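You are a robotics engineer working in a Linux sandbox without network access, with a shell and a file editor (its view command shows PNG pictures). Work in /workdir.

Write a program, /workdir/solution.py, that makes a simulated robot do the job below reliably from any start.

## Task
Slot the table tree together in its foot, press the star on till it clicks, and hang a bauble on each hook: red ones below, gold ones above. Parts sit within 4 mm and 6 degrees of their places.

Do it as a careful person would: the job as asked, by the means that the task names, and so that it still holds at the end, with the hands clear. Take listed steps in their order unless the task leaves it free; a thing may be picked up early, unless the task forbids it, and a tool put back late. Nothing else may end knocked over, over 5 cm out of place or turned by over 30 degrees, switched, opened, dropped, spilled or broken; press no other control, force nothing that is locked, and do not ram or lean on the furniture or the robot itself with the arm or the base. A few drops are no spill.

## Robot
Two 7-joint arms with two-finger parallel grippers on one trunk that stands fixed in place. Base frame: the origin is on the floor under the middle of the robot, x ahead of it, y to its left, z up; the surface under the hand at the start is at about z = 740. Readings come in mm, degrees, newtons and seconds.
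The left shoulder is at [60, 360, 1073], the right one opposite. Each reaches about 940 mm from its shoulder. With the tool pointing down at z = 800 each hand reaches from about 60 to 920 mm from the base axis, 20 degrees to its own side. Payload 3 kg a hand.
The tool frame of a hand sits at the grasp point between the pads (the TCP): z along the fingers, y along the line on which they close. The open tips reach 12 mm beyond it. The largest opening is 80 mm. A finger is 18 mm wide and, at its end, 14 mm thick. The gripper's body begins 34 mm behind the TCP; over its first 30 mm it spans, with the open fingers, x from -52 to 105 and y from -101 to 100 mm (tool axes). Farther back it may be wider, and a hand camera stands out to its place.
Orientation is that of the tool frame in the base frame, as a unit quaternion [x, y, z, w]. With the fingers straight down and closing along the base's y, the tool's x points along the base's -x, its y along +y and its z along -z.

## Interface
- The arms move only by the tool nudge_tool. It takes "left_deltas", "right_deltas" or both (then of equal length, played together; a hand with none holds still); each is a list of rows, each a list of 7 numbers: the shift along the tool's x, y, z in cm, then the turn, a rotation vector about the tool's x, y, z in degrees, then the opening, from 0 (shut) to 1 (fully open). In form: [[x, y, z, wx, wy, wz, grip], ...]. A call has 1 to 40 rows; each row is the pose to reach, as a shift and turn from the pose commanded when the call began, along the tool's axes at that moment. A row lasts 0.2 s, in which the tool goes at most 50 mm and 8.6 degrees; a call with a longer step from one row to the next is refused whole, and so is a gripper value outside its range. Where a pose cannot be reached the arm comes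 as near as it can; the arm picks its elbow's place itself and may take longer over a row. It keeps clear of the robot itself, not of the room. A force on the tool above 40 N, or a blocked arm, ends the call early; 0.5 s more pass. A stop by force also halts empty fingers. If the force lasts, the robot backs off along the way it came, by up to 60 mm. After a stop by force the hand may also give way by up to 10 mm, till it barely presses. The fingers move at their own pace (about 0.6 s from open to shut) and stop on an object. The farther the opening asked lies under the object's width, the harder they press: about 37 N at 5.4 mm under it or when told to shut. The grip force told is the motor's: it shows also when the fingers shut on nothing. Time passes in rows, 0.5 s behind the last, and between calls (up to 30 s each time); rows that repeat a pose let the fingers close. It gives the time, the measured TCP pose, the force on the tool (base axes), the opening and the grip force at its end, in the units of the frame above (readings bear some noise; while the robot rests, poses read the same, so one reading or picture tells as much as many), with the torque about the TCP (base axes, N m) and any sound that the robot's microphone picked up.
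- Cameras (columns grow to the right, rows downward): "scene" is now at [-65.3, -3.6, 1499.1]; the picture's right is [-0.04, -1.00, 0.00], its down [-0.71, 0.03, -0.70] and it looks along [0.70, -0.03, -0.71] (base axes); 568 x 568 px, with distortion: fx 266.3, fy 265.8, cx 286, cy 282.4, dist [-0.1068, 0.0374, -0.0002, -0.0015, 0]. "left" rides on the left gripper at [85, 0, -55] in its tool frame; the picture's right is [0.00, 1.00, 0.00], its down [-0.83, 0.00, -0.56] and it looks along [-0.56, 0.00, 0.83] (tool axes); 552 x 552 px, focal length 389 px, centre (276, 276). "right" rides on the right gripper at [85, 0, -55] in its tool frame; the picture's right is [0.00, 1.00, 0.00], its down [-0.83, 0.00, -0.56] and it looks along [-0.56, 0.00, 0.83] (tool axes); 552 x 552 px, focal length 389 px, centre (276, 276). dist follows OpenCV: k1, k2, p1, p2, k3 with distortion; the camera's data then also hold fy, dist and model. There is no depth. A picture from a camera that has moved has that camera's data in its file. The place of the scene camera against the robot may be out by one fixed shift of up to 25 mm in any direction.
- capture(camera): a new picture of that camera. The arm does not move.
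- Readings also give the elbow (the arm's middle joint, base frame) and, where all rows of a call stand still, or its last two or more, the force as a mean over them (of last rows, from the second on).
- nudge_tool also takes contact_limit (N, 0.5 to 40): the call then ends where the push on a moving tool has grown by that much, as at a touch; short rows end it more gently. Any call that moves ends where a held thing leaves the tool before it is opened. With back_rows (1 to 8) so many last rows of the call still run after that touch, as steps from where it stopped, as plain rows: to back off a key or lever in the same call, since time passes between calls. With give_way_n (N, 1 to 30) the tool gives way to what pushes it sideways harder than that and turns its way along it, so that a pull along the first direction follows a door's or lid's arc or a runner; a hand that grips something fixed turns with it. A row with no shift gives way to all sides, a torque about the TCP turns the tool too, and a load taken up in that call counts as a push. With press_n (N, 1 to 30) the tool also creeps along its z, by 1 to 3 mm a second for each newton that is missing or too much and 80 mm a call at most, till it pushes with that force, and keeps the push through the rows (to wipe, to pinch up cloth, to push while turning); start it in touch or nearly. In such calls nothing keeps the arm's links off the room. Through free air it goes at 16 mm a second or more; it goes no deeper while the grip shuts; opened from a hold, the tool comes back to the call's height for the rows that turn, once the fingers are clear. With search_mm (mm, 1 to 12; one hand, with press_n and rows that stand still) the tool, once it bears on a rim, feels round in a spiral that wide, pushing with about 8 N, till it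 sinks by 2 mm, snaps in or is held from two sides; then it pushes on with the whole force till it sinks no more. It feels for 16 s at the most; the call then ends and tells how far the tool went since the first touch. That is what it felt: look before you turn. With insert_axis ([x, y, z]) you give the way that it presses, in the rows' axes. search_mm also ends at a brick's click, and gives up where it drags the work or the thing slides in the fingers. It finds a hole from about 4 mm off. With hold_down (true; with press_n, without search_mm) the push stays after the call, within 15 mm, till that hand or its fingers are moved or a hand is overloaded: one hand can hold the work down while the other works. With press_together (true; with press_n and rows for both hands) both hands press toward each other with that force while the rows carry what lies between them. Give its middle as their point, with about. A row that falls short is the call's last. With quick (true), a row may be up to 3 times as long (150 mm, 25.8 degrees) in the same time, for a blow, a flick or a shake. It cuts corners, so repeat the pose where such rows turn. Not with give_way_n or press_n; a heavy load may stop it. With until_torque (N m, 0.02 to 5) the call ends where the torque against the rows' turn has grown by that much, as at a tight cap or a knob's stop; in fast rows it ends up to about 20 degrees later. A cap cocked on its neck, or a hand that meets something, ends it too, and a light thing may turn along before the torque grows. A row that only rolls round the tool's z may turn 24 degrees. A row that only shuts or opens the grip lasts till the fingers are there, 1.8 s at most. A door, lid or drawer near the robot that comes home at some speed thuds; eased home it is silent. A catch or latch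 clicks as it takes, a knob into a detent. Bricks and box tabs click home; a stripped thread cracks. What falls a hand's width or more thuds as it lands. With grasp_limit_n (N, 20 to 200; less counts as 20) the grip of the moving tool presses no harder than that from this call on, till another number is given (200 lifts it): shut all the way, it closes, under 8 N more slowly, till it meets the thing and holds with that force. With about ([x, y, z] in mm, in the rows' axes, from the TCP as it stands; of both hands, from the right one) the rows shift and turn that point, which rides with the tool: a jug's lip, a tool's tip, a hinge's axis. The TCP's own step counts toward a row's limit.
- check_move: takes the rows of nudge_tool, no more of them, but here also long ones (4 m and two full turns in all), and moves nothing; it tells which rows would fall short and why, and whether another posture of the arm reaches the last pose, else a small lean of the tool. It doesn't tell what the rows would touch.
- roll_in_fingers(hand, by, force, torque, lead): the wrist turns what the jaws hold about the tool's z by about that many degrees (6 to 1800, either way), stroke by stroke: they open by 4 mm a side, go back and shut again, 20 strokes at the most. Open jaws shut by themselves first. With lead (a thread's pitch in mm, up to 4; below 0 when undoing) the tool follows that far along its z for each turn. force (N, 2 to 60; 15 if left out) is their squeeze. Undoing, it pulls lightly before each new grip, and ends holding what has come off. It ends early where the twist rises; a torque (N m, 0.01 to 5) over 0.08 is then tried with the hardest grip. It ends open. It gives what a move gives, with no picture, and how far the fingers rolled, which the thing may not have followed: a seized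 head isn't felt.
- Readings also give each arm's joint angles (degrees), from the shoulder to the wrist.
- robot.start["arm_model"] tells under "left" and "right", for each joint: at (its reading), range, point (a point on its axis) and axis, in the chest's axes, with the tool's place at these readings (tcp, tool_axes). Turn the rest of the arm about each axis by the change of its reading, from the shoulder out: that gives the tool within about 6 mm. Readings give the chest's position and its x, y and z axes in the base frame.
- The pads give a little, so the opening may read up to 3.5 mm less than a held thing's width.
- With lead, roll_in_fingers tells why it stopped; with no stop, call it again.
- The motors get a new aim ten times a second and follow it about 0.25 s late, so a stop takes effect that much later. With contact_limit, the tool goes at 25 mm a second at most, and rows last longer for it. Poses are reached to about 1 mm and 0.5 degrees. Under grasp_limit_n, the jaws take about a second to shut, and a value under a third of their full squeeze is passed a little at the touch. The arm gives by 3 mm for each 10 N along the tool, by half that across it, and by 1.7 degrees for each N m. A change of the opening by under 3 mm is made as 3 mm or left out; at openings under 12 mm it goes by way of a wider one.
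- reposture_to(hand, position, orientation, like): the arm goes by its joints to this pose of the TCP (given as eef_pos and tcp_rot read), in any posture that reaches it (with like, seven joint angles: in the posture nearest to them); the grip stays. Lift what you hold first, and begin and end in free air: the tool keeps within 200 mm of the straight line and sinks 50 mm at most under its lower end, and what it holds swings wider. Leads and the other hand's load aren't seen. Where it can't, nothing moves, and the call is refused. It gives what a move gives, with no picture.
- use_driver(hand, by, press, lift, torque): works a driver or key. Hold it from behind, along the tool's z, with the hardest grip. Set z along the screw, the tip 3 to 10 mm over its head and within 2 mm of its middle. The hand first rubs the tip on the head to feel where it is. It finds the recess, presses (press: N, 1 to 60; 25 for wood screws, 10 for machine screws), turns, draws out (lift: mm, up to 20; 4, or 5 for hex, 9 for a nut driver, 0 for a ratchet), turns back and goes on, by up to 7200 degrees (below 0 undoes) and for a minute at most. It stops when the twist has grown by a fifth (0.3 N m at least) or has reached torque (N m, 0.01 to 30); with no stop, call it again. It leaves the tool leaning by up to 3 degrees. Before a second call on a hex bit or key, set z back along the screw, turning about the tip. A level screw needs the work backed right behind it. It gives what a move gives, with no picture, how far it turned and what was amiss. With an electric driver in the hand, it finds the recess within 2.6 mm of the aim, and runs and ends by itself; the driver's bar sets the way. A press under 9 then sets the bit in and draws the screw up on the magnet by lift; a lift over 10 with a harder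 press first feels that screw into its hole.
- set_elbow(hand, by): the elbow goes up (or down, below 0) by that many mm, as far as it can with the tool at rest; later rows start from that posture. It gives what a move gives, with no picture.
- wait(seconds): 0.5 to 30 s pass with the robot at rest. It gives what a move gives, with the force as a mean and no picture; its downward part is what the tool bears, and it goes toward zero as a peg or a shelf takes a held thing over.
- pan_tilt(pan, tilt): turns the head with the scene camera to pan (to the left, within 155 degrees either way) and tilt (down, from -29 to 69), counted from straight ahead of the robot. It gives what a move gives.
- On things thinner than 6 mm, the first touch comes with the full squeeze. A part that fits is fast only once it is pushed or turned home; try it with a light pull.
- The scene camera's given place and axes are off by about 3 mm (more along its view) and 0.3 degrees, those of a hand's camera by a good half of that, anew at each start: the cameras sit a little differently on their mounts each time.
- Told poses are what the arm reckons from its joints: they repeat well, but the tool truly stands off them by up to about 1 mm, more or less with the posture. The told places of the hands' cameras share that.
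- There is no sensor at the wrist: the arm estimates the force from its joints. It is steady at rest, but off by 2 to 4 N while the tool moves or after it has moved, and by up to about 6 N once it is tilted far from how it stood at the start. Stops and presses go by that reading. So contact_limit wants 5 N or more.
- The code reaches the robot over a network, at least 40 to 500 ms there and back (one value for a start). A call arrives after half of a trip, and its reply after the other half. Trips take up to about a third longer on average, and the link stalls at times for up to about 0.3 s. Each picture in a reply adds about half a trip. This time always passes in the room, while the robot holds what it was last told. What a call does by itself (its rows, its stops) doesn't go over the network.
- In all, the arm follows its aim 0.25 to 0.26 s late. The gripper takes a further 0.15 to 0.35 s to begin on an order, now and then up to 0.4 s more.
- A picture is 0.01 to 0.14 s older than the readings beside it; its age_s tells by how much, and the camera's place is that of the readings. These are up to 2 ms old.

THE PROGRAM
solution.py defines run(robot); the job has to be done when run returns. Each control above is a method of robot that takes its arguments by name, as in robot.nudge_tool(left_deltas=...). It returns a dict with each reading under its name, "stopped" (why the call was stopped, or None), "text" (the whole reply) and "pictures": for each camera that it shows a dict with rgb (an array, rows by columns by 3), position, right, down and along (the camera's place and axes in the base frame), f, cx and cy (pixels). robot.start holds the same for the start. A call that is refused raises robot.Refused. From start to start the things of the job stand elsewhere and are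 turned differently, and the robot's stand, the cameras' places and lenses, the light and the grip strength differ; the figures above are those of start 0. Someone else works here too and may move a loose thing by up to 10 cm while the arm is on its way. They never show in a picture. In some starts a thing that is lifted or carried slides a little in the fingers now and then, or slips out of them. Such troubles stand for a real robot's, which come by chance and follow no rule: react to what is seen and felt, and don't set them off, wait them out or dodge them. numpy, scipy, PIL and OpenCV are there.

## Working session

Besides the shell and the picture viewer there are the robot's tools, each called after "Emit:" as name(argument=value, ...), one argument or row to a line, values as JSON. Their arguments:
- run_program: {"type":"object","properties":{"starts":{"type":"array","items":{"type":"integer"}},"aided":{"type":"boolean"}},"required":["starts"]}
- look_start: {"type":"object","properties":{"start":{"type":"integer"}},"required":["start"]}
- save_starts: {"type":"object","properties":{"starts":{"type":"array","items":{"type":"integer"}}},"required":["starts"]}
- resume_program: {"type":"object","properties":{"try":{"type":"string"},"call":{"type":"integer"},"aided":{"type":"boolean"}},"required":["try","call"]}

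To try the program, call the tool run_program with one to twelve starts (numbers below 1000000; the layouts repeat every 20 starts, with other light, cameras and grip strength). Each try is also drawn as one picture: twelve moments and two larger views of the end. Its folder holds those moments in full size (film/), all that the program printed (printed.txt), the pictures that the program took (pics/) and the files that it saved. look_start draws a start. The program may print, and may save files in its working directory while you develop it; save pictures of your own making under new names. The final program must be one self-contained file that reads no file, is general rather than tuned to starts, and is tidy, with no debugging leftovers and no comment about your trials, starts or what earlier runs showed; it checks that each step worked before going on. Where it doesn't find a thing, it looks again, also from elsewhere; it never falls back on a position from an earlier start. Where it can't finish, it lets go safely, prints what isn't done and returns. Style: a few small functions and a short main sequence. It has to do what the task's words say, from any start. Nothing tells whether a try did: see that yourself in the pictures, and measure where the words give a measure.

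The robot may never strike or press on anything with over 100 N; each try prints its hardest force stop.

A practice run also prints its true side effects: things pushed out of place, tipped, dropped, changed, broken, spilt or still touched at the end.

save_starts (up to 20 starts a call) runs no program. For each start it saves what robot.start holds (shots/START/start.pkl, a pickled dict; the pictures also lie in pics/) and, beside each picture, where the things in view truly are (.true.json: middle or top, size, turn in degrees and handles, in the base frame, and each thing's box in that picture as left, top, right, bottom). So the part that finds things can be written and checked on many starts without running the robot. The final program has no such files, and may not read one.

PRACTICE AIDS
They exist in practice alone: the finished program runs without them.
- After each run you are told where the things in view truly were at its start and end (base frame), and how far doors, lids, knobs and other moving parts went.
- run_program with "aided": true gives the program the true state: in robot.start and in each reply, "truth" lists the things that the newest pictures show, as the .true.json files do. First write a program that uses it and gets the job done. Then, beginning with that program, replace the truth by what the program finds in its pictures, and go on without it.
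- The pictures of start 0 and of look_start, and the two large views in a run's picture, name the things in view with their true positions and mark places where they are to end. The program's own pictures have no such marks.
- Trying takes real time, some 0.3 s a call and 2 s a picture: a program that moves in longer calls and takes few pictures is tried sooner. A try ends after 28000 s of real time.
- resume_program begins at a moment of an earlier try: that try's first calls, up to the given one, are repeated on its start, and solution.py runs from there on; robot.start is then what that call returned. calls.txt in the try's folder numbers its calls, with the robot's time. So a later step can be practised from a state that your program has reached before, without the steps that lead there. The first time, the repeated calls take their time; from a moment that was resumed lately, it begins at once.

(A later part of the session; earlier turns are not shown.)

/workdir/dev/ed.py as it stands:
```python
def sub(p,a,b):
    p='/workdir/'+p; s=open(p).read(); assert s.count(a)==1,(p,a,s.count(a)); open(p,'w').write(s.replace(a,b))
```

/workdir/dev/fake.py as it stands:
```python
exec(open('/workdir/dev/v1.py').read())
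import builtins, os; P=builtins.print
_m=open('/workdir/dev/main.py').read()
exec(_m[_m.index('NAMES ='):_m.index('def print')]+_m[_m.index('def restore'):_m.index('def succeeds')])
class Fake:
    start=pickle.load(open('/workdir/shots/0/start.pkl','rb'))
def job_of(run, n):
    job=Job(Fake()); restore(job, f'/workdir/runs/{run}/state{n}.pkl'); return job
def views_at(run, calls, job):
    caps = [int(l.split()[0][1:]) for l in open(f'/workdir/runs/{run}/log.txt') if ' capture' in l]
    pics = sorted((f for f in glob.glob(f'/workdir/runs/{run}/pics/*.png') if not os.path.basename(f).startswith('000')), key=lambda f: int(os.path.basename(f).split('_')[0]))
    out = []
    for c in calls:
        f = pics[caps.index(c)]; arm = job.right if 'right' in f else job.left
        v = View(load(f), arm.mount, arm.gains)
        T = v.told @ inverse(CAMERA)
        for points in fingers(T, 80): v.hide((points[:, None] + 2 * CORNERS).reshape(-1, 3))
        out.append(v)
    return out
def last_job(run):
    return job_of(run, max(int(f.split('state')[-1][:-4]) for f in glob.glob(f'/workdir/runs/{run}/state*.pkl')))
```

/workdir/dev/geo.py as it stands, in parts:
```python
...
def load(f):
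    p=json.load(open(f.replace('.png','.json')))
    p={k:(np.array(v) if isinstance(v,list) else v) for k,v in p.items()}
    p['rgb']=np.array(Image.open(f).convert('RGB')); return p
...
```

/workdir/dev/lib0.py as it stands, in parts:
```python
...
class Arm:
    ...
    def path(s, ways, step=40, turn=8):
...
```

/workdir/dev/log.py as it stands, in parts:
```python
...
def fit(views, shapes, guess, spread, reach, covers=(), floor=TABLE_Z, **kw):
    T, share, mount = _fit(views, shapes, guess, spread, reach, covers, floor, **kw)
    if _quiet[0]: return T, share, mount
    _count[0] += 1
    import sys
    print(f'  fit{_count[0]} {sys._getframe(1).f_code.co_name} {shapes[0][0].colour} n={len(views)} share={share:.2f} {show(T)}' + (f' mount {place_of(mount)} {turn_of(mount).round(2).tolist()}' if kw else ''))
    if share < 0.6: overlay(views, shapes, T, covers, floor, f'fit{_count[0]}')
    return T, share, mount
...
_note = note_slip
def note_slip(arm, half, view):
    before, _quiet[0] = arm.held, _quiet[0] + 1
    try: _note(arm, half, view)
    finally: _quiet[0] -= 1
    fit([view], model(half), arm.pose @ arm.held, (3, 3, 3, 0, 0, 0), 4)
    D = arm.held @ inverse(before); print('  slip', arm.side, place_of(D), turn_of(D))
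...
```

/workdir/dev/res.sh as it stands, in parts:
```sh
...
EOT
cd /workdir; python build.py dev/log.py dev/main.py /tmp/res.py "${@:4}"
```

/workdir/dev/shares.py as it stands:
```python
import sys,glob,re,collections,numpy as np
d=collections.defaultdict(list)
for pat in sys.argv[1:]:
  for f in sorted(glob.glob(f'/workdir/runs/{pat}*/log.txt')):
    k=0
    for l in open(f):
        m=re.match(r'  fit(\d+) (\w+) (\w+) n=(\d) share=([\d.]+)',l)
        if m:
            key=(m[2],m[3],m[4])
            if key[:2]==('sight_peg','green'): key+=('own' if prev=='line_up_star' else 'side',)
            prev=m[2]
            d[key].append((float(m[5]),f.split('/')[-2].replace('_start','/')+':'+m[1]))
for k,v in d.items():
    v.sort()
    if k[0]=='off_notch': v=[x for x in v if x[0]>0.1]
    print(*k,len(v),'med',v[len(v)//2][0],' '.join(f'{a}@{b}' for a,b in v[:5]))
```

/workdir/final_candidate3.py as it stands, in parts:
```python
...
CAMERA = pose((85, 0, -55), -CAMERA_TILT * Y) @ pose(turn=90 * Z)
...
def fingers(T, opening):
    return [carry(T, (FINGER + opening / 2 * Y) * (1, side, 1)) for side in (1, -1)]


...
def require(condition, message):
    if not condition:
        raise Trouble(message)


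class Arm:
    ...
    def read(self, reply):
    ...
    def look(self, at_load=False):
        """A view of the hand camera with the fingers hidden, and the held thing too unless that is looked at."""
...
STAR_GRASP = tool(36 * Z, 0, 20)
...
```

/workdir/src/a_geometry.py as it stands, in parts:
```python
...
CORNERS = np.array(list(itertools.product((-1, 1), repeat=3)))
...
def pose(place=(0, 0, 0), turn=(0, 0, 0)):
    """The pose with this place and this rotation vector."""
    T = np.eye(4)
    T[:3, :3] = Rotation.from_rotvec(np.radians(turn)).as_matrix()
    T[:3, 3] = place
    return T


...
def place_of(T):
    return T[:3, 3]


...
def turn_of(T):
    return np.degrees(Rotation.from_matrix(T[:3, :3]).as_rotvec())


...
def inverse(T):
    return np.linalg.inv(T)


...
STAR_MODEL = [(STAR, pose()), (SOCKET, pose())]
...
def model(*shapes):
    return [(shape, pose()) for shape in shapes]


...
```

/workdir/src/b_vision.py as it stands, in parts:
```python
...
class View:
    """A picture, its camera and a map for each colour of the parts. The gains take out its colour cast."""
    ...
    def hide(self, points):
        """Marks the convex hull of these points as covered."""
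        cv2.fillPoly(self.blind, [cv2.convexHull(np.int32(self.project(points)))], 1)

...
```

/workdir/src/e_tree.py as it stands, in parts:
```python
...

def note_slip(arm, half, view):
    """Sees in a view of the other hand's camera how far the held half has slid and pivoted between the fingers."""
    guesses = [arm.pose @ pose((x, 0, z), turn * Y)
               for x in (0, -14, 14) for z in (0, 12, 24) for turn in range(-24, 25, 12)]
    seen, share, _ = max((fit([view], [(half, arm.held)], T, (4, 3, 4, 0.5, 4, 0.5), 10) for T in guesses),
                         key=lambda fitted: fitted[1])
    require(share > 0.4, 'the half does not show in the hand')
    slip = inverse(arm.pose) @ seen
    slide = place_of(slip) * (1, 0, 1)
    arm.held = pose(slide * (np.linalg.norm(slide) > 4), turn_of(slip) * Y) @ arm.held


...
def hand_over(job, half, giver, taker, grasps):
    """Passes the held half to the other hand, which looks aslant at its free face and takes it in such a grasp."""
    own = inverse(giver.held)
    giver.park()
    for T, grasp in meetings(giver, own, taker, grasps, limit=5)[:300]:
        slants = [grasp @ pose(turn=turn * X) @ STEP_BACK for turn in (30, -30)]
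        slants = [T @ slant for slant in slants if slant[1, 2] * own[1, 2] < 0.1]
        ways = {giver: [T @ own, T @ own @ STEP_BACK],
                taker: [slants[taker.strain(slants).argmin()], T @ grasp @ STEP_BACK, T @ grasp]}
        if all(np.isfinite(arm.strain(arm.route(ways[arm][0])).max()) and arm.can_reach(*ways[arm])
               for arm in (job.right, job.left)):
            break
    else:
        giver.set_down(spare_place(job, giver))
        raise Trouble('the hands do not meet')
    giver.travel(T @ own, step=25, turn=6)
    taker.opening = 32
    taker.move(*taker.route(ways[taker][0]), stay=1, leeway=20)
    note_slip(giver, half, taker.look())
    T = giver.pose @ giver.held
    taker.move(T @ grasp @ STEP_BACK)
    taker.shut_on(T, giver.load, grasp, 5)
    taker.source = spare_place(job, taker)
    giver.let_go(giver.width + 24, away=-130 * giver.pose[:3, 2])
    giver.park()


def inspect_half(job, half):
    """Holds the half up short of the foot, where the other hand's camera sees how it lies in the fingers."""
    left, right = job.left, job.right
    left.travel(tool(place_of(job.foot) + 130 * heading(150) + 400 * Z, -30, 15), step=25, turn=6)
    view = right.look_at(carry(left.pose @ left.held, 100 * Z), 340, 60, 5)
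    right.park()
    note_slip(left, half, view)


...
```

View /tmp/m.png

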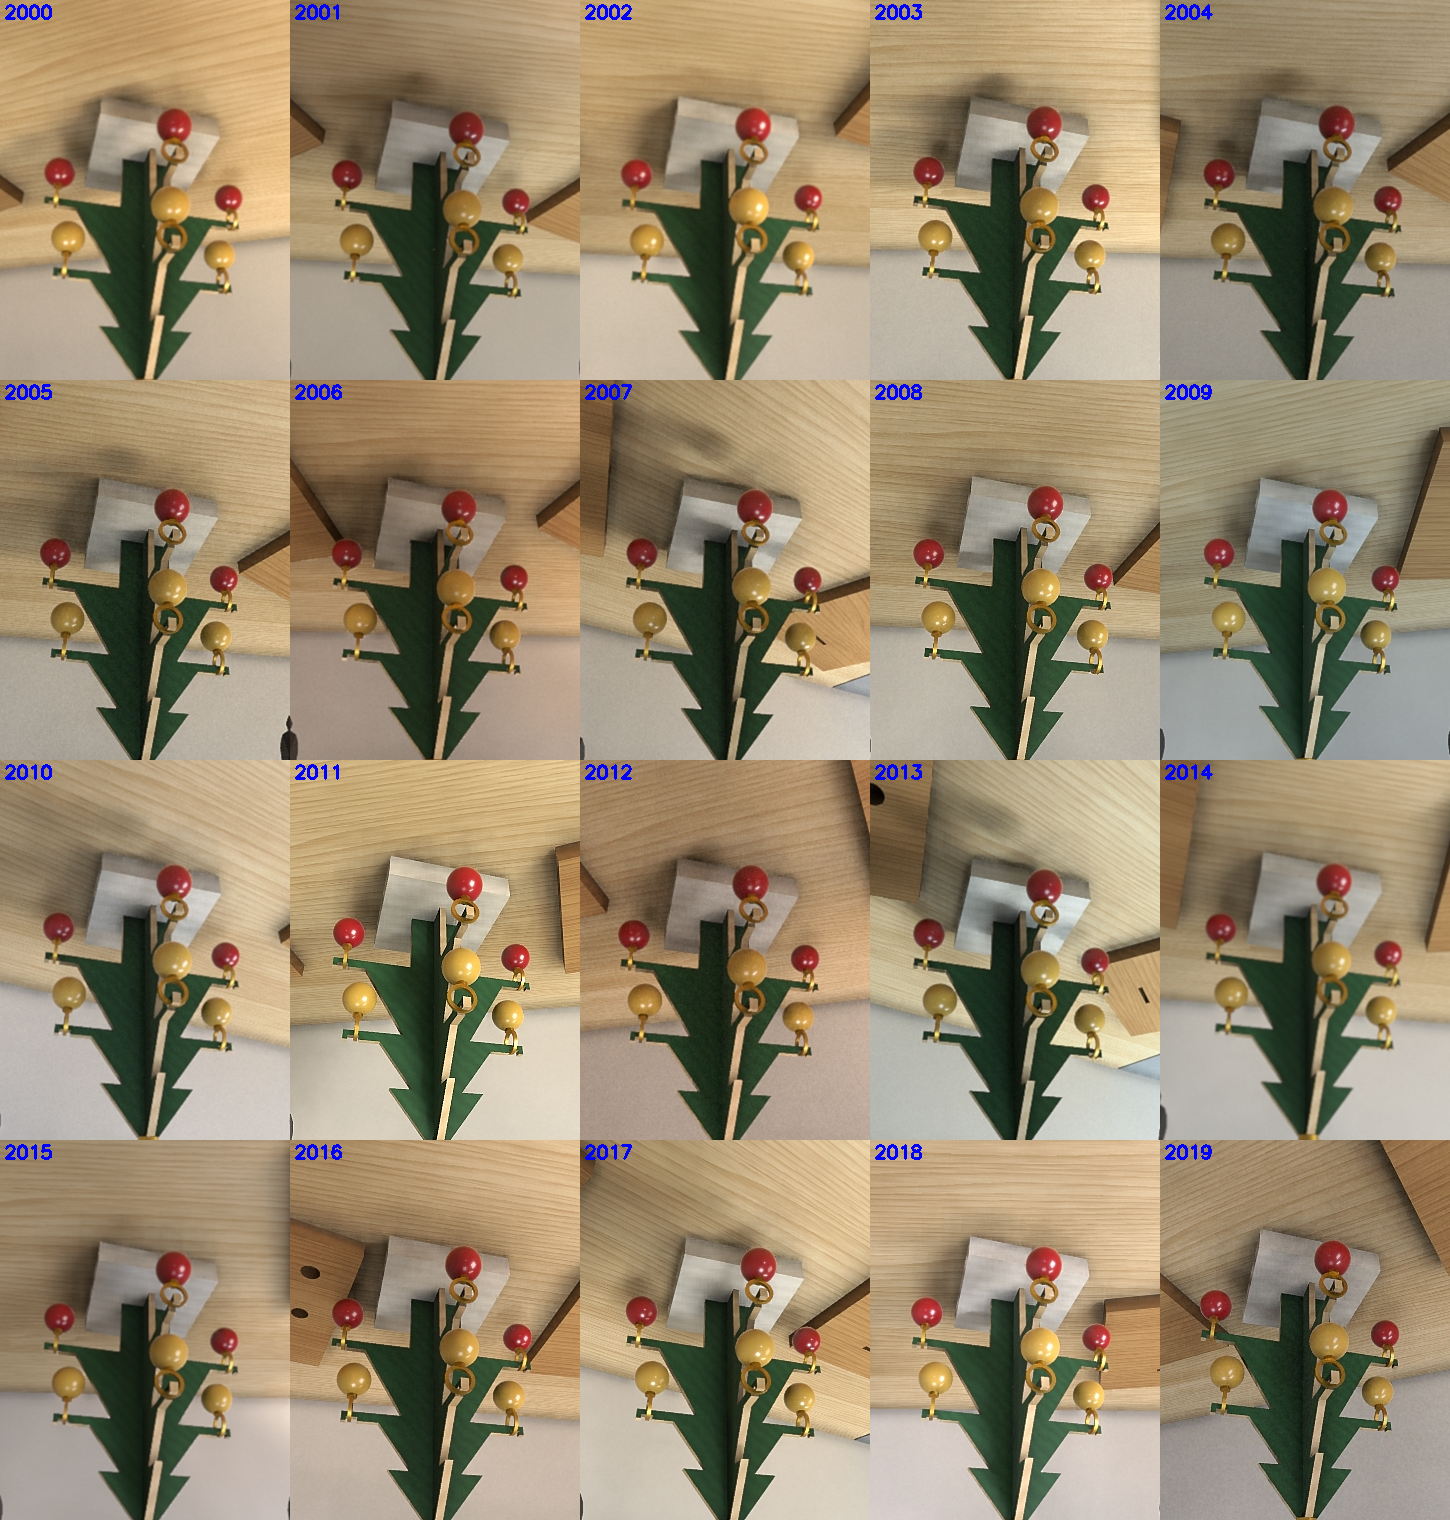

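Emit:
run_program(
  starts=[1003,1008,1012,1018,343,395,338,107],
)

```text
start 1003: the program ran to its end; ended at 768 s after 529 calls; force stops 0; side effects: none; picture: runs/109_start1003/film.png
truly, at the start (base frame, mm): tree foot middle [754.0, 6.0, 750.0], turned -130.0 degrees; four-hook tree half middle [846.0, 214.0, 844.0], turned -116.0 degrees; two-hook tree half middle [784.0, 268.0, 850.0], turned -116.0 degrees; hanging bauble middle [422.0, -43.0, 776.0], turned -119.0 degrees; hanging bauble middle [445.0, -125.0, 776.0], turned -119.0 degrees; hanging bauble middle [393.0, -95.0, 776.0], turned -119.0 degrees; hanging bauble middle [474.0, -73.0, 776.0], turned -119.0 degrees; hanging bauble middle [363.0, -148.0, 776.0], turned -119.0 degrees; hanging bauble middle [415.0, -177.0, 776.0], turned -119.0 degrees; tree star middle [497.0, -155.0, 785.0], turned 151.0 degrees; bauble board middle [445.0, -125.0, 751.0], turned -119.0 degrees
truly, at the end (base frame, mm): tree foot middle [757.0, 8.0, 750.0], turned -131.0 degrees; four-hook tree half middle [757.0, 8.0, 846.0], turned -131.0 degrees; two-hook tree half middle [749.0, 15.0, 852.0], turned 139.0 degrees; hanging bauble middle [706.0, -51.0, 795.0], turned -130.0 degrees; hanging bauble middle [699.0, 59.0, 795.0], turned 139.0 degrees; hanging bauble middle [709.0, 50.0, 855.0], turned 139.0 degrees; hanging bauble middle [716.0, -39.0, 855.0], turned -130.0 degrees; hanging bauble middle [807.0, 65.0, 795.0], turned 49.0 degrees; hanging bauble middle [798.0, 55.0, 855.0], turned 49.0 degrees; tree star middle [757.0, 8.0, 975.0], turned 77.0 degrees; bauble board middle [445.0, -125.0, 751.0], turned -119.0 degrees
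The tree is done.

start 1008: the program ran to its end; ended at 1015 s after 632 calls; force stops 0; side effects: none; picture: runs/109_start1008/film.png
truly, at the start (base frame, mm): tree foot middle [713.0, -28.0, 750.0], turned -129.0 degrees; four-hook tree half middle [886.0, 95.0, 844.0], turned -146.0 degrees; two-hook tree half middle [859.0, 173.0, 850.0], turned -146.0 degrees; hanging bauble middle [422.0, -13.0, 776.0], turned -133.0 degrees; hanging bauble middle [426.0, -98.0, 776.0], turned -133.0 degrees; hanging bauble middle [382.0, -57.0, 776.0], turned -133.0 degrees; hanging bauble middle [466.0, -54.0, 776.0], turned -133.0 degrees; hanging bauble middle [341.0, -101.0, 776.0], turned -133.0 degrees; hanging bauble middle [385.0, -142.0, 776.0], turned -133.0 degrees; tree star middle [470.0, -138.0, 785.0], turned 137.0 degrees; bauble board middle [426.0, -98.0, 751.0], turned -133.0 degrees; tree board middle [877.0, 137.0, 748.0], turned -146.0 degrees
truly, at the end (base frame, mm): tree foot middle [714.0, -31.0, 750.0], turned -132.0 degrees; four-hook tree half middle [714.0, -31.0, 846.0], turned -132.0 degrees; two-hook tree half middle [706.0, -24.0, 852.0], turned 139.0 degrees; hanging bauble middle [663.0, -87.0, 795.0], turned -132.0 degrees; hanging bauble middle [657.0, 18.0, 795.0], turned 139.0 degrees; hanging bauble middle [672.0, -76.0, 855.0], turned 48.0 degrees; hanging bauble middle [667.0, 9.0, 855.0], turned 139.0 degrees; hanging bauble middle [764.0, 24.0, 795.0], turned 48.0 degrees; hanging bauble middle [755.0, 15.0, 855.0], turned 48.0 degrees; tree star middle [714.0, -31.0, 975.0], turned 75.0 degrees; bauble board middle [426.0, -97.0, 751.0], turned -133.0 degrees
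hang_bauble: the part has slipped from the right hand
hang_bauble: the grasp missed
The tree is done.

start 1012: the program ran to its end; ended at 940 s after 565 calls; force stops 0; side effects: none; picture: runs/109_start1012/film.png
truly, at the start (base frame, mm): tree foot middle [701.0, -38.0, 750.0], turned -162.0 degrees; four-hook tree half middle [861.0, 140.0, 844.0], turned -111.0 degrees; two-hook tree half middle [794.0, 189.0, 850.0], turned -111.0 degrees; hanging bauble middle [474.0, 2.0, 776.0], turned -134.0 degrees; hanging bauble middle [475.0, -83.0, 776.0], turned -134.0 degrees; hanging bauble middle [432.0, -41.0, 776.0], turned -134.0 degrees; hanging bauble middle [517.0, -40.0, 776.0], turned -134.0 degrees; hanging bauble middle [390.0, -84.0, 776.0], turned -134.0 degrees; hanging bauble middle [433.0, -126.0, 776.0], turned -134.0 degrees; tree star middle [518.0, -125.0, 785.0], turned 136.0 degrees; bauble board middle [475.0, -83.0, 751.0], turned -134.0 degrees
truly, at the end (base frame, mm): tree foot middle [701.0, -37.0, 750.0], turned -164.0 degrees; four-hook tree half middle [701.0, -37.0, 846.0], turned -164.0 degrees; two-hook tree half middle [698.0, -27.0, 852.0], turned 106.0 degrees; hanging bauble middle [628.0, -58.0, 795.0], turned -163.0 degrees; hanging bauble middle [680.0, 36.0, 795.0], turned 106.0 degrees; hanging bauble middle [684.0, 22.0, 855.0], turned 106.0 degrees; hanging bauble middle [641.0, -55.0, 855.0], turned -161.0 degrees; hanging bauble middle [775.0, -15.0, 795.0], turned 21.0 degrees; hanging bauble middle [761.0, -19.0, 855.0], turned 21.0 degrees; tree star middle [701.0, -37.0, 975.0], turned 74.0 degrees; bauble board middle [475.0, -83.0, 751.0], turned -134.0 degrees
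The tree is done.

start 1018: the program ran to its end; ended at 854 s after 521 calls; force stops 0; side effects: tree star on the floor; picture: runs/109_start1018/film.png
truly, at the start (base frame, mm): tree foot middle [677.0, 27.0, 750.0], turned -146.0 degrees; four-hook tree half middle [910.0, 83.0, 844.0], turned -115.0 degrees; two-hook tree half middle [846.0, 136.0, 850.0], turned -115.0 degrees; hanging bauble middle [516.0, -99.0, 776.0], turned -145.0 degrees; hanging bauble middle [502.0, -182.0, 776.0], turned -145.0 degrees; hanging bauble middle [467.0, -133.0, 776.0], turned -145.0 degrees; hanging bauble middle [551.0, -147.0, 776.0], turned -145.0 degrees; hanging bauble middle [418.0, -168.0, 776.0], turned -145.0 degrees; hanging bauble middle [453.0, -217.0, 776.0], turned -145.0 degrees; tree star middle [537.0, -231.0, 785.0], turned 125.0 degrees; bauble board middle [502.0, -182.0, 751.0], turned -145.0 degrees; tree board middle [880.0, 115.0, 748.0], turned -115.0 degrees
truly, at the end (base frame, mm): tree foot middle [677.0, 27.0, 750.0], turned -145.0 degrees; four-hook tree half middle [677.0, 26.0, 846.0], turned -145.0 degrees; two-hook tree half middle [671.0, 35.0, 852.0], turned 125.0 degrees; hanging bauble middle [516.0, -99.0, 776.0], turned -145.0 degrees; hanging bauble middle [502.0, -182.0, 776.0], turned -145.0 degrees; hanging bauble middle [467.0, -133.0, 776.0], turned -145.0 degrees; hanging bauble middle [551.0, -147.0, 776.0], turned -145.0 degrees; hanging bauble middle [418.0, -168.0, 776.0], turned -145.0 degrees; hanging bauble middle [453.0, -217.0, 776.0], turned -145.0 degrees; tree star middle [-209.0, -1019.0, 6.0], turned -178.0 degrees; bauble board middle [502.0, -182.0, 751.0], turned -145.0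 degrees
press_star: the star is not in the hand
press_star: the part has slipped from the right hand
press_star: the star is nowhere to be seen
press_star: the star is nowhere to be seen
press_star: the star is nowhere to be seen
press_star: the star is nowhere to be seen
press_star: the star is nowhere to be seen
press_star: the star is nowhere to be seen
Not done: press the star on, hang a red bauble on the far side, hang a gold bauble on the far side, hang a red bauble on the left side, hang a gold bauble on the left side, hang a red bauble on the near side, hang a gold bauble on the near side.

start 343: the program ran to its end; ended at 960 s after 529 calls; force stops 0; side effects: none; picture: runs/109_start343/film.png
truly, at the start (base frame, mm): tree foot middle [754.0, 6.0, 750.0], turned -130.0 degrees; four-hook tree half middle [846.0, 214.0, 844.0], turned -116.0 degrees; two-hook tree half middle [784.0, 268.0, 850.0], turned -116.0 degrees; hanging bauble middle [422.0, -43.0, 776.0], turned -119.0 degrees; hanging bauble middle [445.0, -125.0, 776.0], turned -119.0 degrees; hanging bauble middle [393.0, -95.0, 776.0], turned -119.0 degrees; hanging bauble middle [474.0, -73.0, 776.0], turned -119.0 degrees; hanging bauble middle [363.0, -148.0, 776.0], turned -119.0 degrees; hanging bauble middle [415.0, -177.0, 776.0], turned -119.0 degrees; tree star middle [497.0, -154.0, 785.0], turned 151.0 degrees; bauble board middle [445.0, -125.0, 751.0], turned -119.0 degrees
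truly, at the end (base frame, mm): tree foot middle [757.0, 4.0, 750.0], turned -131.0 degrees; four-hook tree half middle [757.0, 4.0, 846.0], turned -131.0 degrees; two-hook tree half middle [748.0, 11.0, 852.0], turned 140.0 degrees; hanging bauble middle [708.0, -52.0, 795.0], turned -131.0 degrees; hanging bauble middle [700.0, 52.0, 795.0], turned 140.0 degrees; hanging bauble middle [709.0, 43.0, 855.0], turned 140.0 degrees; hanging bauble middle [717.0, -42.0, 855.0], turned -131.0 degrees; hanging bauble middle [806.0, 60.0, 795.0], turned 49.0 degrees; hanging bauble middle [797.0, 50.0, 855.0], turned 49.0 degrees; tree star middle [756.0, 4.0, 975.0], turned 77.0 degrees; bauble board middle [445.0, -125.0, 751.0], turned -119.0 degrees
The tree is done.

start 395: the program ran to its end; ended at 778 s after 534 calls; force stops 0; side effects: none; picture: runs/109_start395/film.png
truly, at the start (base frame, mm): tree foot middle [741.0, 5.0, 750.0], turned -133.0 degrees; four-hook tree half middle [865.0, 197.0, 844.0], turned -105.0 degrees; two-hook tree half middle [793.0, 238.0, 850.0], turned -105.0 degrees; hanging bauble middle [565.0, -89.0, 776.0], turned -172.0 degrees; hanging bauble middle [514.0, -157.0, 776.0], turned -172.0 degrees; hanging bauble middle [506.0, -98.0, 776.0], turned -172.0 degrees; hanging bauble middle [574.0, -148.0, 776.0], turned -172.0 degrees; hanging bauble middle [446.0, -107.0, 776.0], turned -172.0 degrees; hanging bauble middle [455.0, -166.0, 776.0], turned -172.0 degrees; tree star middle [523.0, -217.0, 785.0], turned 98.0 degrees; bauble board middle [514.0, -157.0, 751.0], turned -172.0 degrees; tree board middle [831.0, 223.0, 748.0], turned -105.0 degrees
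truly, at the end (base frame, mm): tree foot middle [739.0, 7.0, 750.0], turned -148.0 degrees; four-hook tree half middle [739.0, 7.0, 846.0], turned -147.0 degrees; two-hook tree half middle [734.0, 16.0, 852.0], turned 122.0 degrees; hanging bauble middle [676.0, -33.0, 795.0], turned -147.0 degrees; hanging bauble middle [698.0, 73.0, 795.0], turned 122.0 degrees; hanging bauble middle [707.0, 59.0, 855.0], turned 122.0 degrees; hanging bauble middle [688.0, -26.0, 855.0], turned -147.0 degrees; hanging bauble middle [803.0, 49.0, 795.0], turned 34.0 degrees; hanging bauble middle [791.0, 41.0, 855.0], turned 33.0 degrees; tree star middle [740.0, 7.0, 975.0], turned 64.0 degrees; bauble board middle [514.0, -157.0, 751.0], turned -172.0 degrees
The tree is done.

start 338: the program ran to its end; ended at 827 s after 556 calls; force stops 0; side effects: none; picture: runs/109_start338/film.png
truly, at the start (base frame, mm): tree foot middle [677.0, 27.0, 750.0], turned -146.0 degrees; four-hook tree half middle [910.0, 83.0, 844.0], turned -115.0 degrees; two-hook tree half middle [846.0, 136.0, 850.0], turned -115.0 degrees; hanging bauble middle [516.0, -99.0, 776.0], turned -145.0 degrees; hanging bauble middle [502.0, -182.0, 776.0], turned -145.0 degrees; hanging bauble middle [467.0, -133.0, 776.0], turned -145.0 degrees; hanging bauble middle [551.0, -147.0, 776.0], turned -145.0 degrees; hanging bauble middle [418.0, -168.0, 776.0], turned -145.0 degrees; hanging bauble middle [453.0, -217.0, 776.0], turned -145.0 degrees; tree star middle [537.0, -231.0, 785.0], turned 125.0 degrees; bauble board middle [502.0, -182.0, 751.0], turned -145.0 degrees
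truly, at the end (base frame, mm): tree foot middle [675.0, 28.0, 750.0], turned -147.0 degrees; four-hook tree half middle [675.0, 28.0, 846.0], turned -147.0 degrees; two-hook tree half middle [670.0, 37.0, 852.0], turned 122.0 degrees; hanging bauble middle [612.0, -13.0, 795.0], turned -147.0 degrees; hanging bauble middle [636.0, 91.0, 795.0], turned 122.0 degrees; hanging bauble middle [643.0, 80.0, 855.0], turned 122.0 degrees; hanging bauble middle [623.0, -5.0, 855.0], turned -148.0 degrees; hanging bauble middle [741.0, 71.0, 795.0], turned 36.0 degrees; hanging bauble middle [728.0, 62.0, 855.0], turned 34.0 degrees; tree star middle [675.0, 28.0, 975.0], turned 80.0 degrees; bauble board middle [501.0, -182.0, 751.0], turned -145.0 degrees
The tree is done.

start 107: the program ran to its end; ended at 1292 s after 730 calls; force stops 0; side effects: none; picture: runs/109_start107/film.png
truly, at the start (base frame, mm): tree foot middle [677.0, 5.0, 750.0], turned -114.0 degrees; four-hook tree half middle [930.0, 74.0, 844.0], turned -146.0 degrees; two-hook tree half middle [904.0, 152.0, 850.0], turned -146.0 degrees; hanging bauble middle [525.0, -77.0, 776.0], turned -118.0 degrees; hanging bauble middle [549.0, -158.0, 776.0], turned -118.0 degrees; hanging bauble middle [496.0, -130.0, 776.0], turned -118.0 degrees; hanging bauble middle [578.0, -105.0, 776.0], turned -118.0 degrees; hanging bauble middle [468.0, -182.0, 776.0], turned -118.0 degrees; hanging bauble middle [521.0, -211.0, 776.0], turned -118.0 degrees; tree star middle [602.0, -186.0, 785.0], turned 152.0 degrees; bauble board middle [549.0, -158.0, 751.0], turned -118.0 degrees
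truly, at the end (base frame, mm): tree foot middle [677.0, 2.0, 750.0], turned -117.0 degrees; four-hook tree half middle [678.0, 1.0, 846.0], turned -117.0 degrees; two-hook tree half middle [668.0, 6.0, 852.0], turned 154.0 degrees; hanging bauble middle [643.0, -67.0, 795.0], turned -117.0 degrees; hanging bauble middle [610.0, 34.0, 795.0], turned 154.0 degrees; hanging bauble middle [623.0, 28.0, 855.0], turned 154.0 degrees; hanging bauble middle [649.0, -55.0, 855.0], turned -117.0 degrees; hanging bauble middle [712.0, 69.0, 795.0], turned 63.0 degrees; hanging bauble middle [705.0, 56.0, 855.0], turned 63.0 degrees; tree star middle [678.0, 1.0, 975.0], turned 79.0 degrees; bauble board middle [552.0, -159.0, 751.0], turned -118.0 degrees
hang_bauble: the part has slipped from the right hand
hang_bauble: the part has slipped from the right hand
The tree is done.
```

```bash
cd /workdir && cat dev/m.py; ls runs/109_start1018/pics | grep png | tr '\n' ' ' | cut -c1-1500; echo; sed -n '165,215p' runs/109_start1018/calls.txt | cut -c1-150
```

```text
exec(open('/workdir/dev/v19.py').read().replace("if __name__=='__main__'","if 0"))
import sys
def mont(items,out,k=1):
    ims=[]
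    for run,n in items:
        p=pics_of(run); im=cv2.imread(p[n]); cv2.putText(im,f'{run[-3:]} #{n}',(5,20),0,0.6,(255,255,255),2); ims.append(im)
    while len(ims)%3: ims.append(np.zeros_like(ims[0]))
    cv2.imwrite(out,cv2.resize(np.vstack([np.hstack(ims[i:i+3]) for i in range(0,len(ims),3)]),None,fx=k,fy=k))
if __name__=='__main__':
    run=sys.argv[1]; caps=sorted(pics_of(run))
    mont([(run,min(caps,key=lambda c:abs(c-int(a)))) for a in sys.argv[2:]],'/tmp/m.png',0.85)
000_left.png 000_right.png 000_scene.png 006_scene.png 009_right.png 013_right.png 017_right.png 020_right.png 024_right.png 027_right.png 031_right.png 037_left.png 041_left.png 044_left.png 048_left.png 051_left.png 055_left.png 058_left.png 063_left.png 075_left.png 079_left.png 084_left.png 089_left.png 101_right.png 105_left.png 116_left.png 119_left.png 131_left.png 134_left.png 138_left.png 142_left.png 153_left.png 156_left.png 159_left.png 164_left.png 175_right.png 178_left.png 195_left.png 198_left.png 209_right.png 212_right.png 215_right.png 219_right.png 222_right.png 231_right.png 235_left.png 269_right.png 272_right.png 275_right.png 278_right.png 281_right.png 285_right.png 288_right.png 291_right.png 294_right.png 297_right.png 301_right.png 304_right.png 320_right.png 323_right.png 326_right.png 329_right.png 333_right.png 336_right.png 339_right.png 342_right.png 345_right.png 348_right.png 352_right.png 355_right.png 371_right.png 374_right.png 377_right.png 380_right.png 383_right.png 386_right.png 390_right.png 393_right.png 396_right.png 399_right.png 402_right.png 405_right.png 421_right.png 424_right.png 427_right.png 432_right.png 436_right.png 439_right.png 442_right.png 445_right.png 448_right.png 451_right.png 455_right.png 458_right.png 473_right.png 477_right.png 480_right.png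 484_right.png 488_right.png 491_right.png 494_right.png 497_right.png 500_right.png 504_right.png 507_right.png 510_right.png 525_right.png 528_right.png 532_right.png 53

165 286.2 s check_move
166 289.3 s nudge_tool
167 289.6 s capture
168 290.3 s check_move
169 292.7 s nudge_tool
170 293.9 s set_elbow
171 295.1 s set_elbow
172 299.3 s reposture_to
173 299.6 s check_move
174 303.2 s nudge_tool
175 303.5 s check_move
176 306.7 s nudge_tool
177 306.9 s capture
178 307.4 s check_move
179 310.6 s nudge_tool
180 310.9 s capture
181 311.7 s check_move
182 315.1 s nudge_tool
183 315.3 s capture
184 315.8 s check_move
185 320.0 s nudge_tool
186 320.2 s capture
187 320.8 s check_move
188 324.6 s nudge_tool
189 324.8 s capture
190 326.6 s nudge_tool
191 329.1 s nudge_tool
192 331.1 s nudge_tool
193 333.0 s nudge_tool
194 333.3 s check_move
195 337.1 s nudge_tool
196 338.4 s nudge_tool
197 338.7 s capture
198 339.2 s check_move
199 342.8 s nudge_tool
200 345.1 s set_elbow
201 345.4 s capture
202 347.4 s wait
203 348.9 s nudge_tool
204 350.2 s nudge_tool
205 350.5 s check_move
206 354.0 s nudge_tool
207 354.3 s check_move
208 357.8 s nudge_tool
209 358.1 s check_move
210 361.7 s nudge_tool
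211 363.8 s set_elbow
212 364.8 s set_elbow
213 369.0 s reposture_to
214 369.3 s check_move
215 372.9 s nudge_tool
```

```bash
cd /workdir && sed -n '216,232p' runs/109_start1018/calls.txt | tr '\n' ';'; python - <<'E'
import cv2,numpy as np
d='/workdir/runs/109_start1018/pics/'
ims=[cv2.imread(d+f) for f in ('222_right.png','231_right.png','235_left.png')]
cv2.imwrite('/tmp/m.png',np.hstack(ims))
E
```

```text
216 373.1 s check_move;217 374.5 s nudge_tool;218 376.3 s wait;219 378.2 s nudge_tool;220 379.4 s nudge_tool;221 379.7 s check_move;222 381.5 s nudge_tool;223 381.7 s check_move;224 384.7 s nudge_tool;225 385.8 s set_elbow;226 386.9 s set_elbow;227 388.3 s reposture_to;228 388.6 s check_move;229 391.5 s nudge_tool;230 391.9 s check_move;231 395.6 s nudge_tool;232 395.9 s capture;
```

View /tmp/m.png

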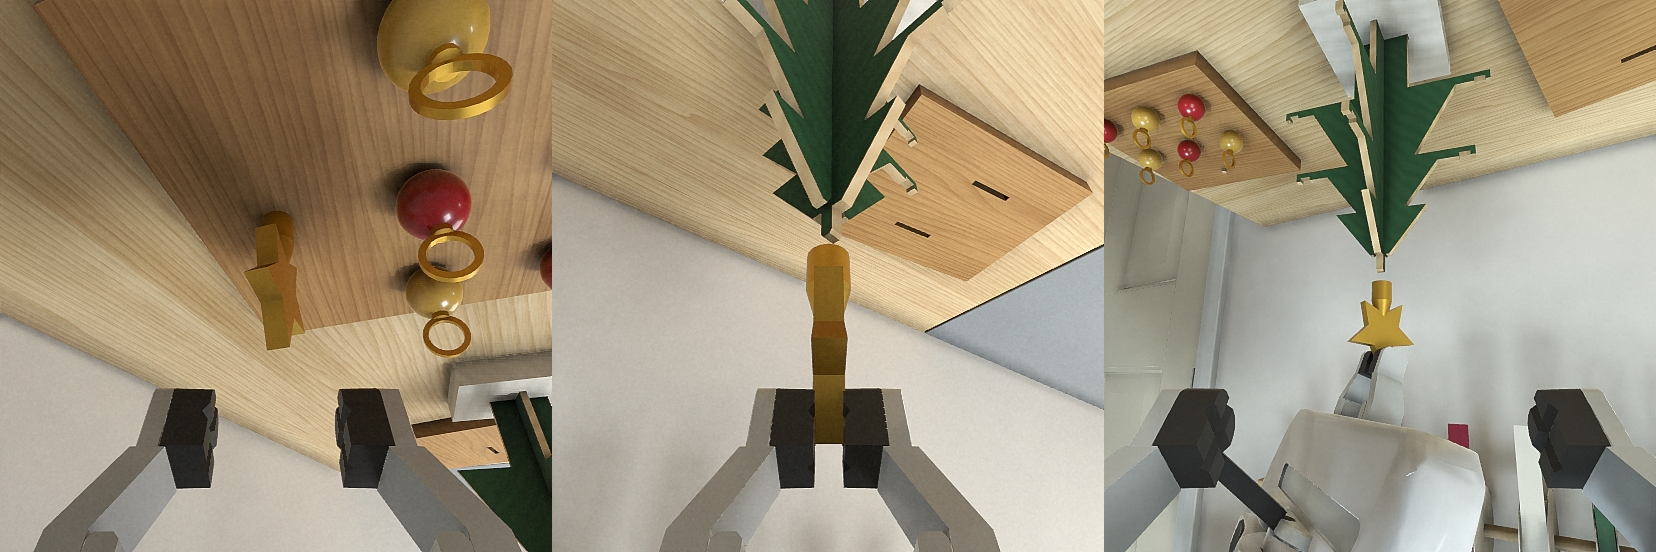

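```bash
cd /workdir && python dev/shares.py 106 | grep -i "line_up\|note_slip\|note_ring\|sight_peg"; cat dev/res.sh; python - <<'E'
exec(open('/workdir/dev/ed.py').read())
sub('src/e_tree.py','''def note_slip(arm, half, view):
    """Sees in a view of the other hand's camera how far the held half has slid and pivoted between the fingers."""
    guesses = [arm.pose @ pose((x, 0, z), turn * Y)
               for x in (0, -14, 14) for z in (0, 12, 24) for turn in range(-24, 25, 12)]
    seen, share, _ = max((fit([view], [(half, arm.held)], T, (4, 3, 4, 0.5, 4, 0.5), 10) for T in guesses),
                         key=lambda fitted: fitted[1])
    require(share > 0.4, 'the half does not show in the hand')
''','''def note_slip(arm, view):
    """Sees in a view of the other hand's camera how far the held part has slid and pivoted between the fingers."""
    shapes = [(shape, arm.held @ local) for shape, local in arm.load]
    guesses = [arm.pose @ pose((x, 0, z), turn * Y)
               for x in (0, -14, 14) for z in (0, 12, 24) for turn in range(-24, 25, 12)]
    seen, share, _ = max((fit([view], shapes, T, (4, 3, 4, 0.5, 4, 0.5), 10) for T in guesses),
                         key=lambda fitted: fitted[1])
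    require(share > 0.4, 'the part does not show in the hand')
''')
sub('src/e_tree.py','note_slip(giver, half, taker.look())','note_slip(giver, taker.look())')
sub('src/e_tree.py','note_slip(left, half, view)','note_slip(left, view)')
sub('dev/log.py','def note_slip(arm, half, view):','def note_slip(arm, view):')
sub('dev/log.py','_note(arm, half, view)','_note(arm, view)')
sub('dev/log.py','fit([view], model(half), arm.pose @ arm.held','fit([view], arm.load, arm.pose @ arm.held')
E
cat dev/v1.py | head -20; cat > /tmp/ss.py <<'E'
exec(open('/workdir/dev/fake.py').read())
import re
from multiprocessing import Pool
def one(d):
    run=d.split('/')[-1]
    pics=sorted((f for f in glob.glob(d+'/pics/*.png') if not os.path.basename(f).startswith('000')),key=lambda f:int(os.path.basename(f).split('_')[0]))
    if run.startswith('109'):
        job=job_of('104_start1018',202); own,side=d+'/pics/231_right.png',d+'/pics/235_left.png'
    else:
        L=open(d+'/log.txt').read().splitlines()
        n=int(re.search(r'== press_star \[\] call (\d+)','\n'.join(L))[1]); job=job_of(run,n)
        i=next(i for i,l in enumerate(L) if 'line_up_star' in l); k=sum(' capture' in l for l in L[:i])
        own,side=pics[k-2:k]
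    own,side=View(load(own),job.right.mount,job.right.gains),View(load(side),job.left.mount,job.left.gains)
    for points in fingers(side.told@inverse(CAMERA),80): side.hide((points[:,None]+2*CORNERS).reshape(-1,3))
    R=job.right; R.pose=own.told@inverse(CAMERA); R.held=inverse(STAR_GRASP); R.load=STAR_MODEL
    s0=fit([side],STAR_MODEL,R.pose@R.held,(4,3,4,0,5,0),8)
    D0=inverse(R.pose@R.held)@s0[0]
    try: note_slip(R,side)
    except Trouble as t: return run,t
    D=STAR_GRASP@R.held
    s1=fit([side],STAR_MODEL,R.pose@R.held,(4,3,4,0,5,0),8)
    return f'{run[-4:]} {s0[1]:.2f} {place_of(D0).round(1)} {turn_of(D0)[1]:.1f} | {place_of(D).round(1)} {turn_of(D)[1]:.1f} {s1[1]:.2f} {turn_of(inverse(R.pose@R.held)@s1[0])[1]:.1f}'
with Pool(8) as p:
    for r in p.map(one,['/workdir/runs/109_start1018']+sorted(glob.glob('/workdir/runs/10[246]_*'))): P(r)
E
python /tmp/ss.py
```

```text
note_slip green 1 20 med 0.96 0.94@106/1026:9 0.94@106/1027:7 0.95@106/1020:6 0.95@106/1020:9 0.95@106/1027:10
line_up_star gold 1 20 med 0.61 0.5@106/1030:19 0.57@106/1023:19 0.57@106/1030:14 0.58@106/1028:19 0.59@106/1020:19
sight_peg green 1 own 20 med 0.98 0.93@106/1020:20 0.93@106/1034:22 0.94@106/1027:16 0.95@106/1035:16 0.95@106/1035:21
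sight_peg gold 1 40 med 1.0 1.0@106/1020:16 1.0@106/1020:18 1.0@106/1020:21 1.0@106/1020:23 1.0@106/1023:16
sight_peg green 1 side 20 med 0.97 0.92@106/1030:22 0.93@106/1035:18 0.94@106/1033:17 0.94@106/1033:22 0.95@106/1027:18
note_ring light 1 126 med 0.82 0.66@106/1034:73 0.67@106/1034:78 0.67@106/1035:72 0.68@106/1037:71 0.69@106/1026:31
#!/bin/bash
# res.sh RUN N 'steps python list' [extra files]
cat > /tmp/res.py <<EOT
def _run(robot):
    job = Job(robot); restore(job, '/workdir/runs/$1/state$2.pkl')
    for step in $3:
        if not succeeds(job, *step): builtins.print("FAILED", step[0].__name__); break
    succeeds(job, clear_hands)
EOT
cd /workdir; python build.py dev/log.py dev/main.py /tmp/res.py "${@:4}"
exec(open('/workdir/dev/off.py').read())
import pickle, time
_quiet[0] = 1
def views_of(run, nums, side='right'):
    st = pickle.load(open(sorted(glob.glob(f'/workdir/runs/{run}/state*.pkl'), key=lambda f: len(f))[-1], 'rb'))
    return [View(load(f'/workdir/runs/{run}/pics/{n:03d}_{side}.png'), st['mounts'][side == 'right']) for n in nums]
def crop(views, shapes, T, r=40, n=130):
    out = []
    for v in views:
        c = v.project(place_of(T)); k = n / (2 * r * v.scale(place_of(T)))
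        M = np.float32([[k, 0, n / 2 - k * c[0]], [0, k, n / 2 - k * c[1]]])
        im = cv2.warpAffine(np.ascontiguousarray(v.rgb[..., ::-1]), M, (n, n), flags=cv2.INTER_CUBIC)
        for sh, l in shapes:
            for p in v.project(carry(T @ l, list(sh.edges(carry(inverse(T @ l), place_of(v.pose))))[0])).reshape(-1, 2):
                q = (M @ np.append(p, 1)).round().astype(int)
                if 0 <= min(q) and max(q) < n: im[q[1], q[0]] = (255, 255, 0)
        out.append(im)
    return np.hstack(out)
def sheet_of(tiles, cols, name='tmp.png'):
    tiles = tiles + [tiles[0] * 0] * (-len(tiles) % cols)
  slip right [ 0.  0. -0.] [ 0.  -0.2  0. ]
  slip right [ 0.  0. -0.] [0.  0.6 0. ]
  slip right [ 0.  0. -0.] [0. 1. 0.]
  slip right [ 0.  0. -0.] [ 0.  -0.7  0. ]
  slip right [ 0.  0. -0.] [0.  1.3 0. ]
  slip right [-0.  0. -0.] [0.  0.7 0. ]
  slip right [ 0.  0. -0.] [0. 0. 0.]
  slip right [-0.  0. -0.] [0.  0.3 0. ]
  slip right [-0.  0. -0.] [ 0.  -0.2  0. ]
  slip right [ 0.  0. -0.] [0.  0.6 0. ]
  slip right [ 0.  0. -0.] [ 0.  -0.2  0. ]
  slip right [-0.  0. -0.] [0.  0.7 0. ]
  slip right [ 0.  0. -0.] [0.  0.3 0. ]
  slip right [ 0.  0. -0.] [ 0.  -1.1  0. ]
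  slip right [-0.  0. -0.] [0.  0.8 0. ]
  slip right [ 0.  0. -0.] [0.  1.4 0. ]
  slip right [-0.  0.  0.] [0.  0.1 0. ]
  slip right [-0.  0. -0.] [0.  1.5 0. ]
  slip right [ 0.  0. -0.] [0.  1.1 0. ]
  slip right [-0.  0.  0.] [0.  1.1 0. ]
  slip right [-0.  0. -0.] [0.  1.5 0. ]
  slip right [ 0.  0. -0.] [0.  1.5 0. ]
  slip right [0. 0. 0.] [ 0.  -0.5  0. ]
  slip right [ 0.  0. -0.] [0.  0.4 0. ]
  slip right [0. 0. 0.] [ 0.  -0.4  0. ]
  slip right [-0.  0. -0.] [0.  0.7 0. ]
  slip right [ 0.  0. -0.] [0.  0.3 0. ]
  slip right [ 6.6  0.  20.2] [ 0.  -0.9  0. ]
  slip right [0. 0. 0.] [0.  1.1 0. ]
  slip right [ 0.  0. -0.] [ 0. -1.  0.]
  slip right [-0.  0. -0.] [ 0.  -0.1  0. ]
1018 0.14 [-3.7 -0.5 -3.5] -0.5 | [  1.3   0.  -21.3] -0.9 0.80 -0.1
1000 0.61 [-1.3 -0.7 -3.5] 1.4 | [-0.8  0.   0. ] 1.3 0.61 0.1
1001 0.63 [-1.1  0.7  2.3] 0.4 | [-0.3  0.   0. ] 0.4 0.63 0.0
1002 0.59 [-0.8  0.3  1.3] -0.4 | [-0.7  0.   0. ] 1.1 0.58 -1.5
1003 0.59 [-1.1  0.7 -1.3] -0.9 | [0.1 0.  0. ] -0.2 0.60 -0.8
1004 0.61 [-0.2  0.3  0.8] -0.2 | [0.1 0.  0. ] -0.2 0.61 -0.1
1005 0.56 [ 0.4 -0.5 -2. ] -1.3 | [-0.9  0.   0. ] 1.4 0.56 -2.6
1006 0.61 [-1.2  0.8 -1.9] -0.6 | [-0.4  0.   0. ] 0.7 0.61 -1.2
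1007 0.61 [-0.7  0.8  0.4] 0.7 | [-0.4  0.   0. ] 0.6 0.61 0.1
1008 0.61 [-1.6  0.5  0. ] 1.5 | [-0.9  0.   0. ] 1.5 0.59 0.1
1009 0.61 [-0.3  0.1  1.6] 0.3 | [-0.2  0.   0. ] 0.3 0.61 0.0
1010 0.58 [-0.8  0.6  0.8] 0.1 | [-0.1  0.   0. ] 0.1 0.57 0.0
1011 0.57 [1.1 0.3 2.9] 0.0 | [-0.4  0.   0. ] 0.7 0.57 -0.6
1012 0.66 [-0.8  0.1 -0.1] 0.4 | [-0.7  0.   0. ] 1.1 0.66 -0.7
1013 0.61 [-1.2  1.   1.1] -0.4 | [0.2 0.  0. ] -0.4 0.61 -0.0
1014 0.59 [-0.6  0.5  1.6] 0.7 | [-0.4  0.   0. ] 0.6 0.60 0.2
1015 0.63 [-1.3  0.7 -0.6] 0.5 | [-0.9  0.   0. ] 1.5 0.63 -0.9
1016 0.58 [-0.5 -0.2 -0.7] -0.3 | [0.7 0.  0. ] -1.1 0.58 0.8
1017 0.60 [-1.6  0.6 -0.8] 1.0 | [-0.6  0.   0. ] 1.0 0.60 0.0
1018 0.60 [-0.2  0.8  1.6] -1.3 | [-0.  0.  0.] 0.0 0.60 -1.3
1019 0.63 [-1.5  0.1  0.7] 1.5 | [-1.  0.  0.] 1.5 0.63 0.0
1020 0.61 [-1.5  0.3  0.2] 0.2 | [-0.4  0.   0. ] 0.7 0.61 -0.5
1023 0.61 [-0.5  0.6  1.7] -1.1 | [0.6 0.  0. ] -1.0 0.61 -0.1
1026 0.61 [ 0.2  0.3 -0.5] -0.8 | [0.1 0.  0. ] -0.2 0.61 -0.6
1027 0.63 [-2.2 -0.4  0.5] -0.6 | [0.3 0.  0. ] -0.5 0.62 -0.1
1028 0.61 [-1.8  0.4 -0.7] -0.7 | [-0.2  0.   0. ] 0.3 0.61 -1.0
1030 0.57 [-1.5 -0.4 -0.2] -0.8 | [0.4 0.  0. ] -0.7 0.56 -0.1
1033 0.65 [-1.1  0.4  1.7] 0.0 | [-0.5  0.   0. ] 0.8 0.65 -0.7
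1034 0.61 [-1.3  0.4 -1.2] -0.1 | [0. 0. 0.] -0.1 0.61 -0.0
1035 0.59 [0.2 0.  0.3] 0.6 | [-0.2  0.   0. ] 0.3 0.59 0.4
1037 0.63 [ 0.   0.9 -0.7] 1.2 | [-0.7  0.   0. ] 1.1 0.63 0.1
```

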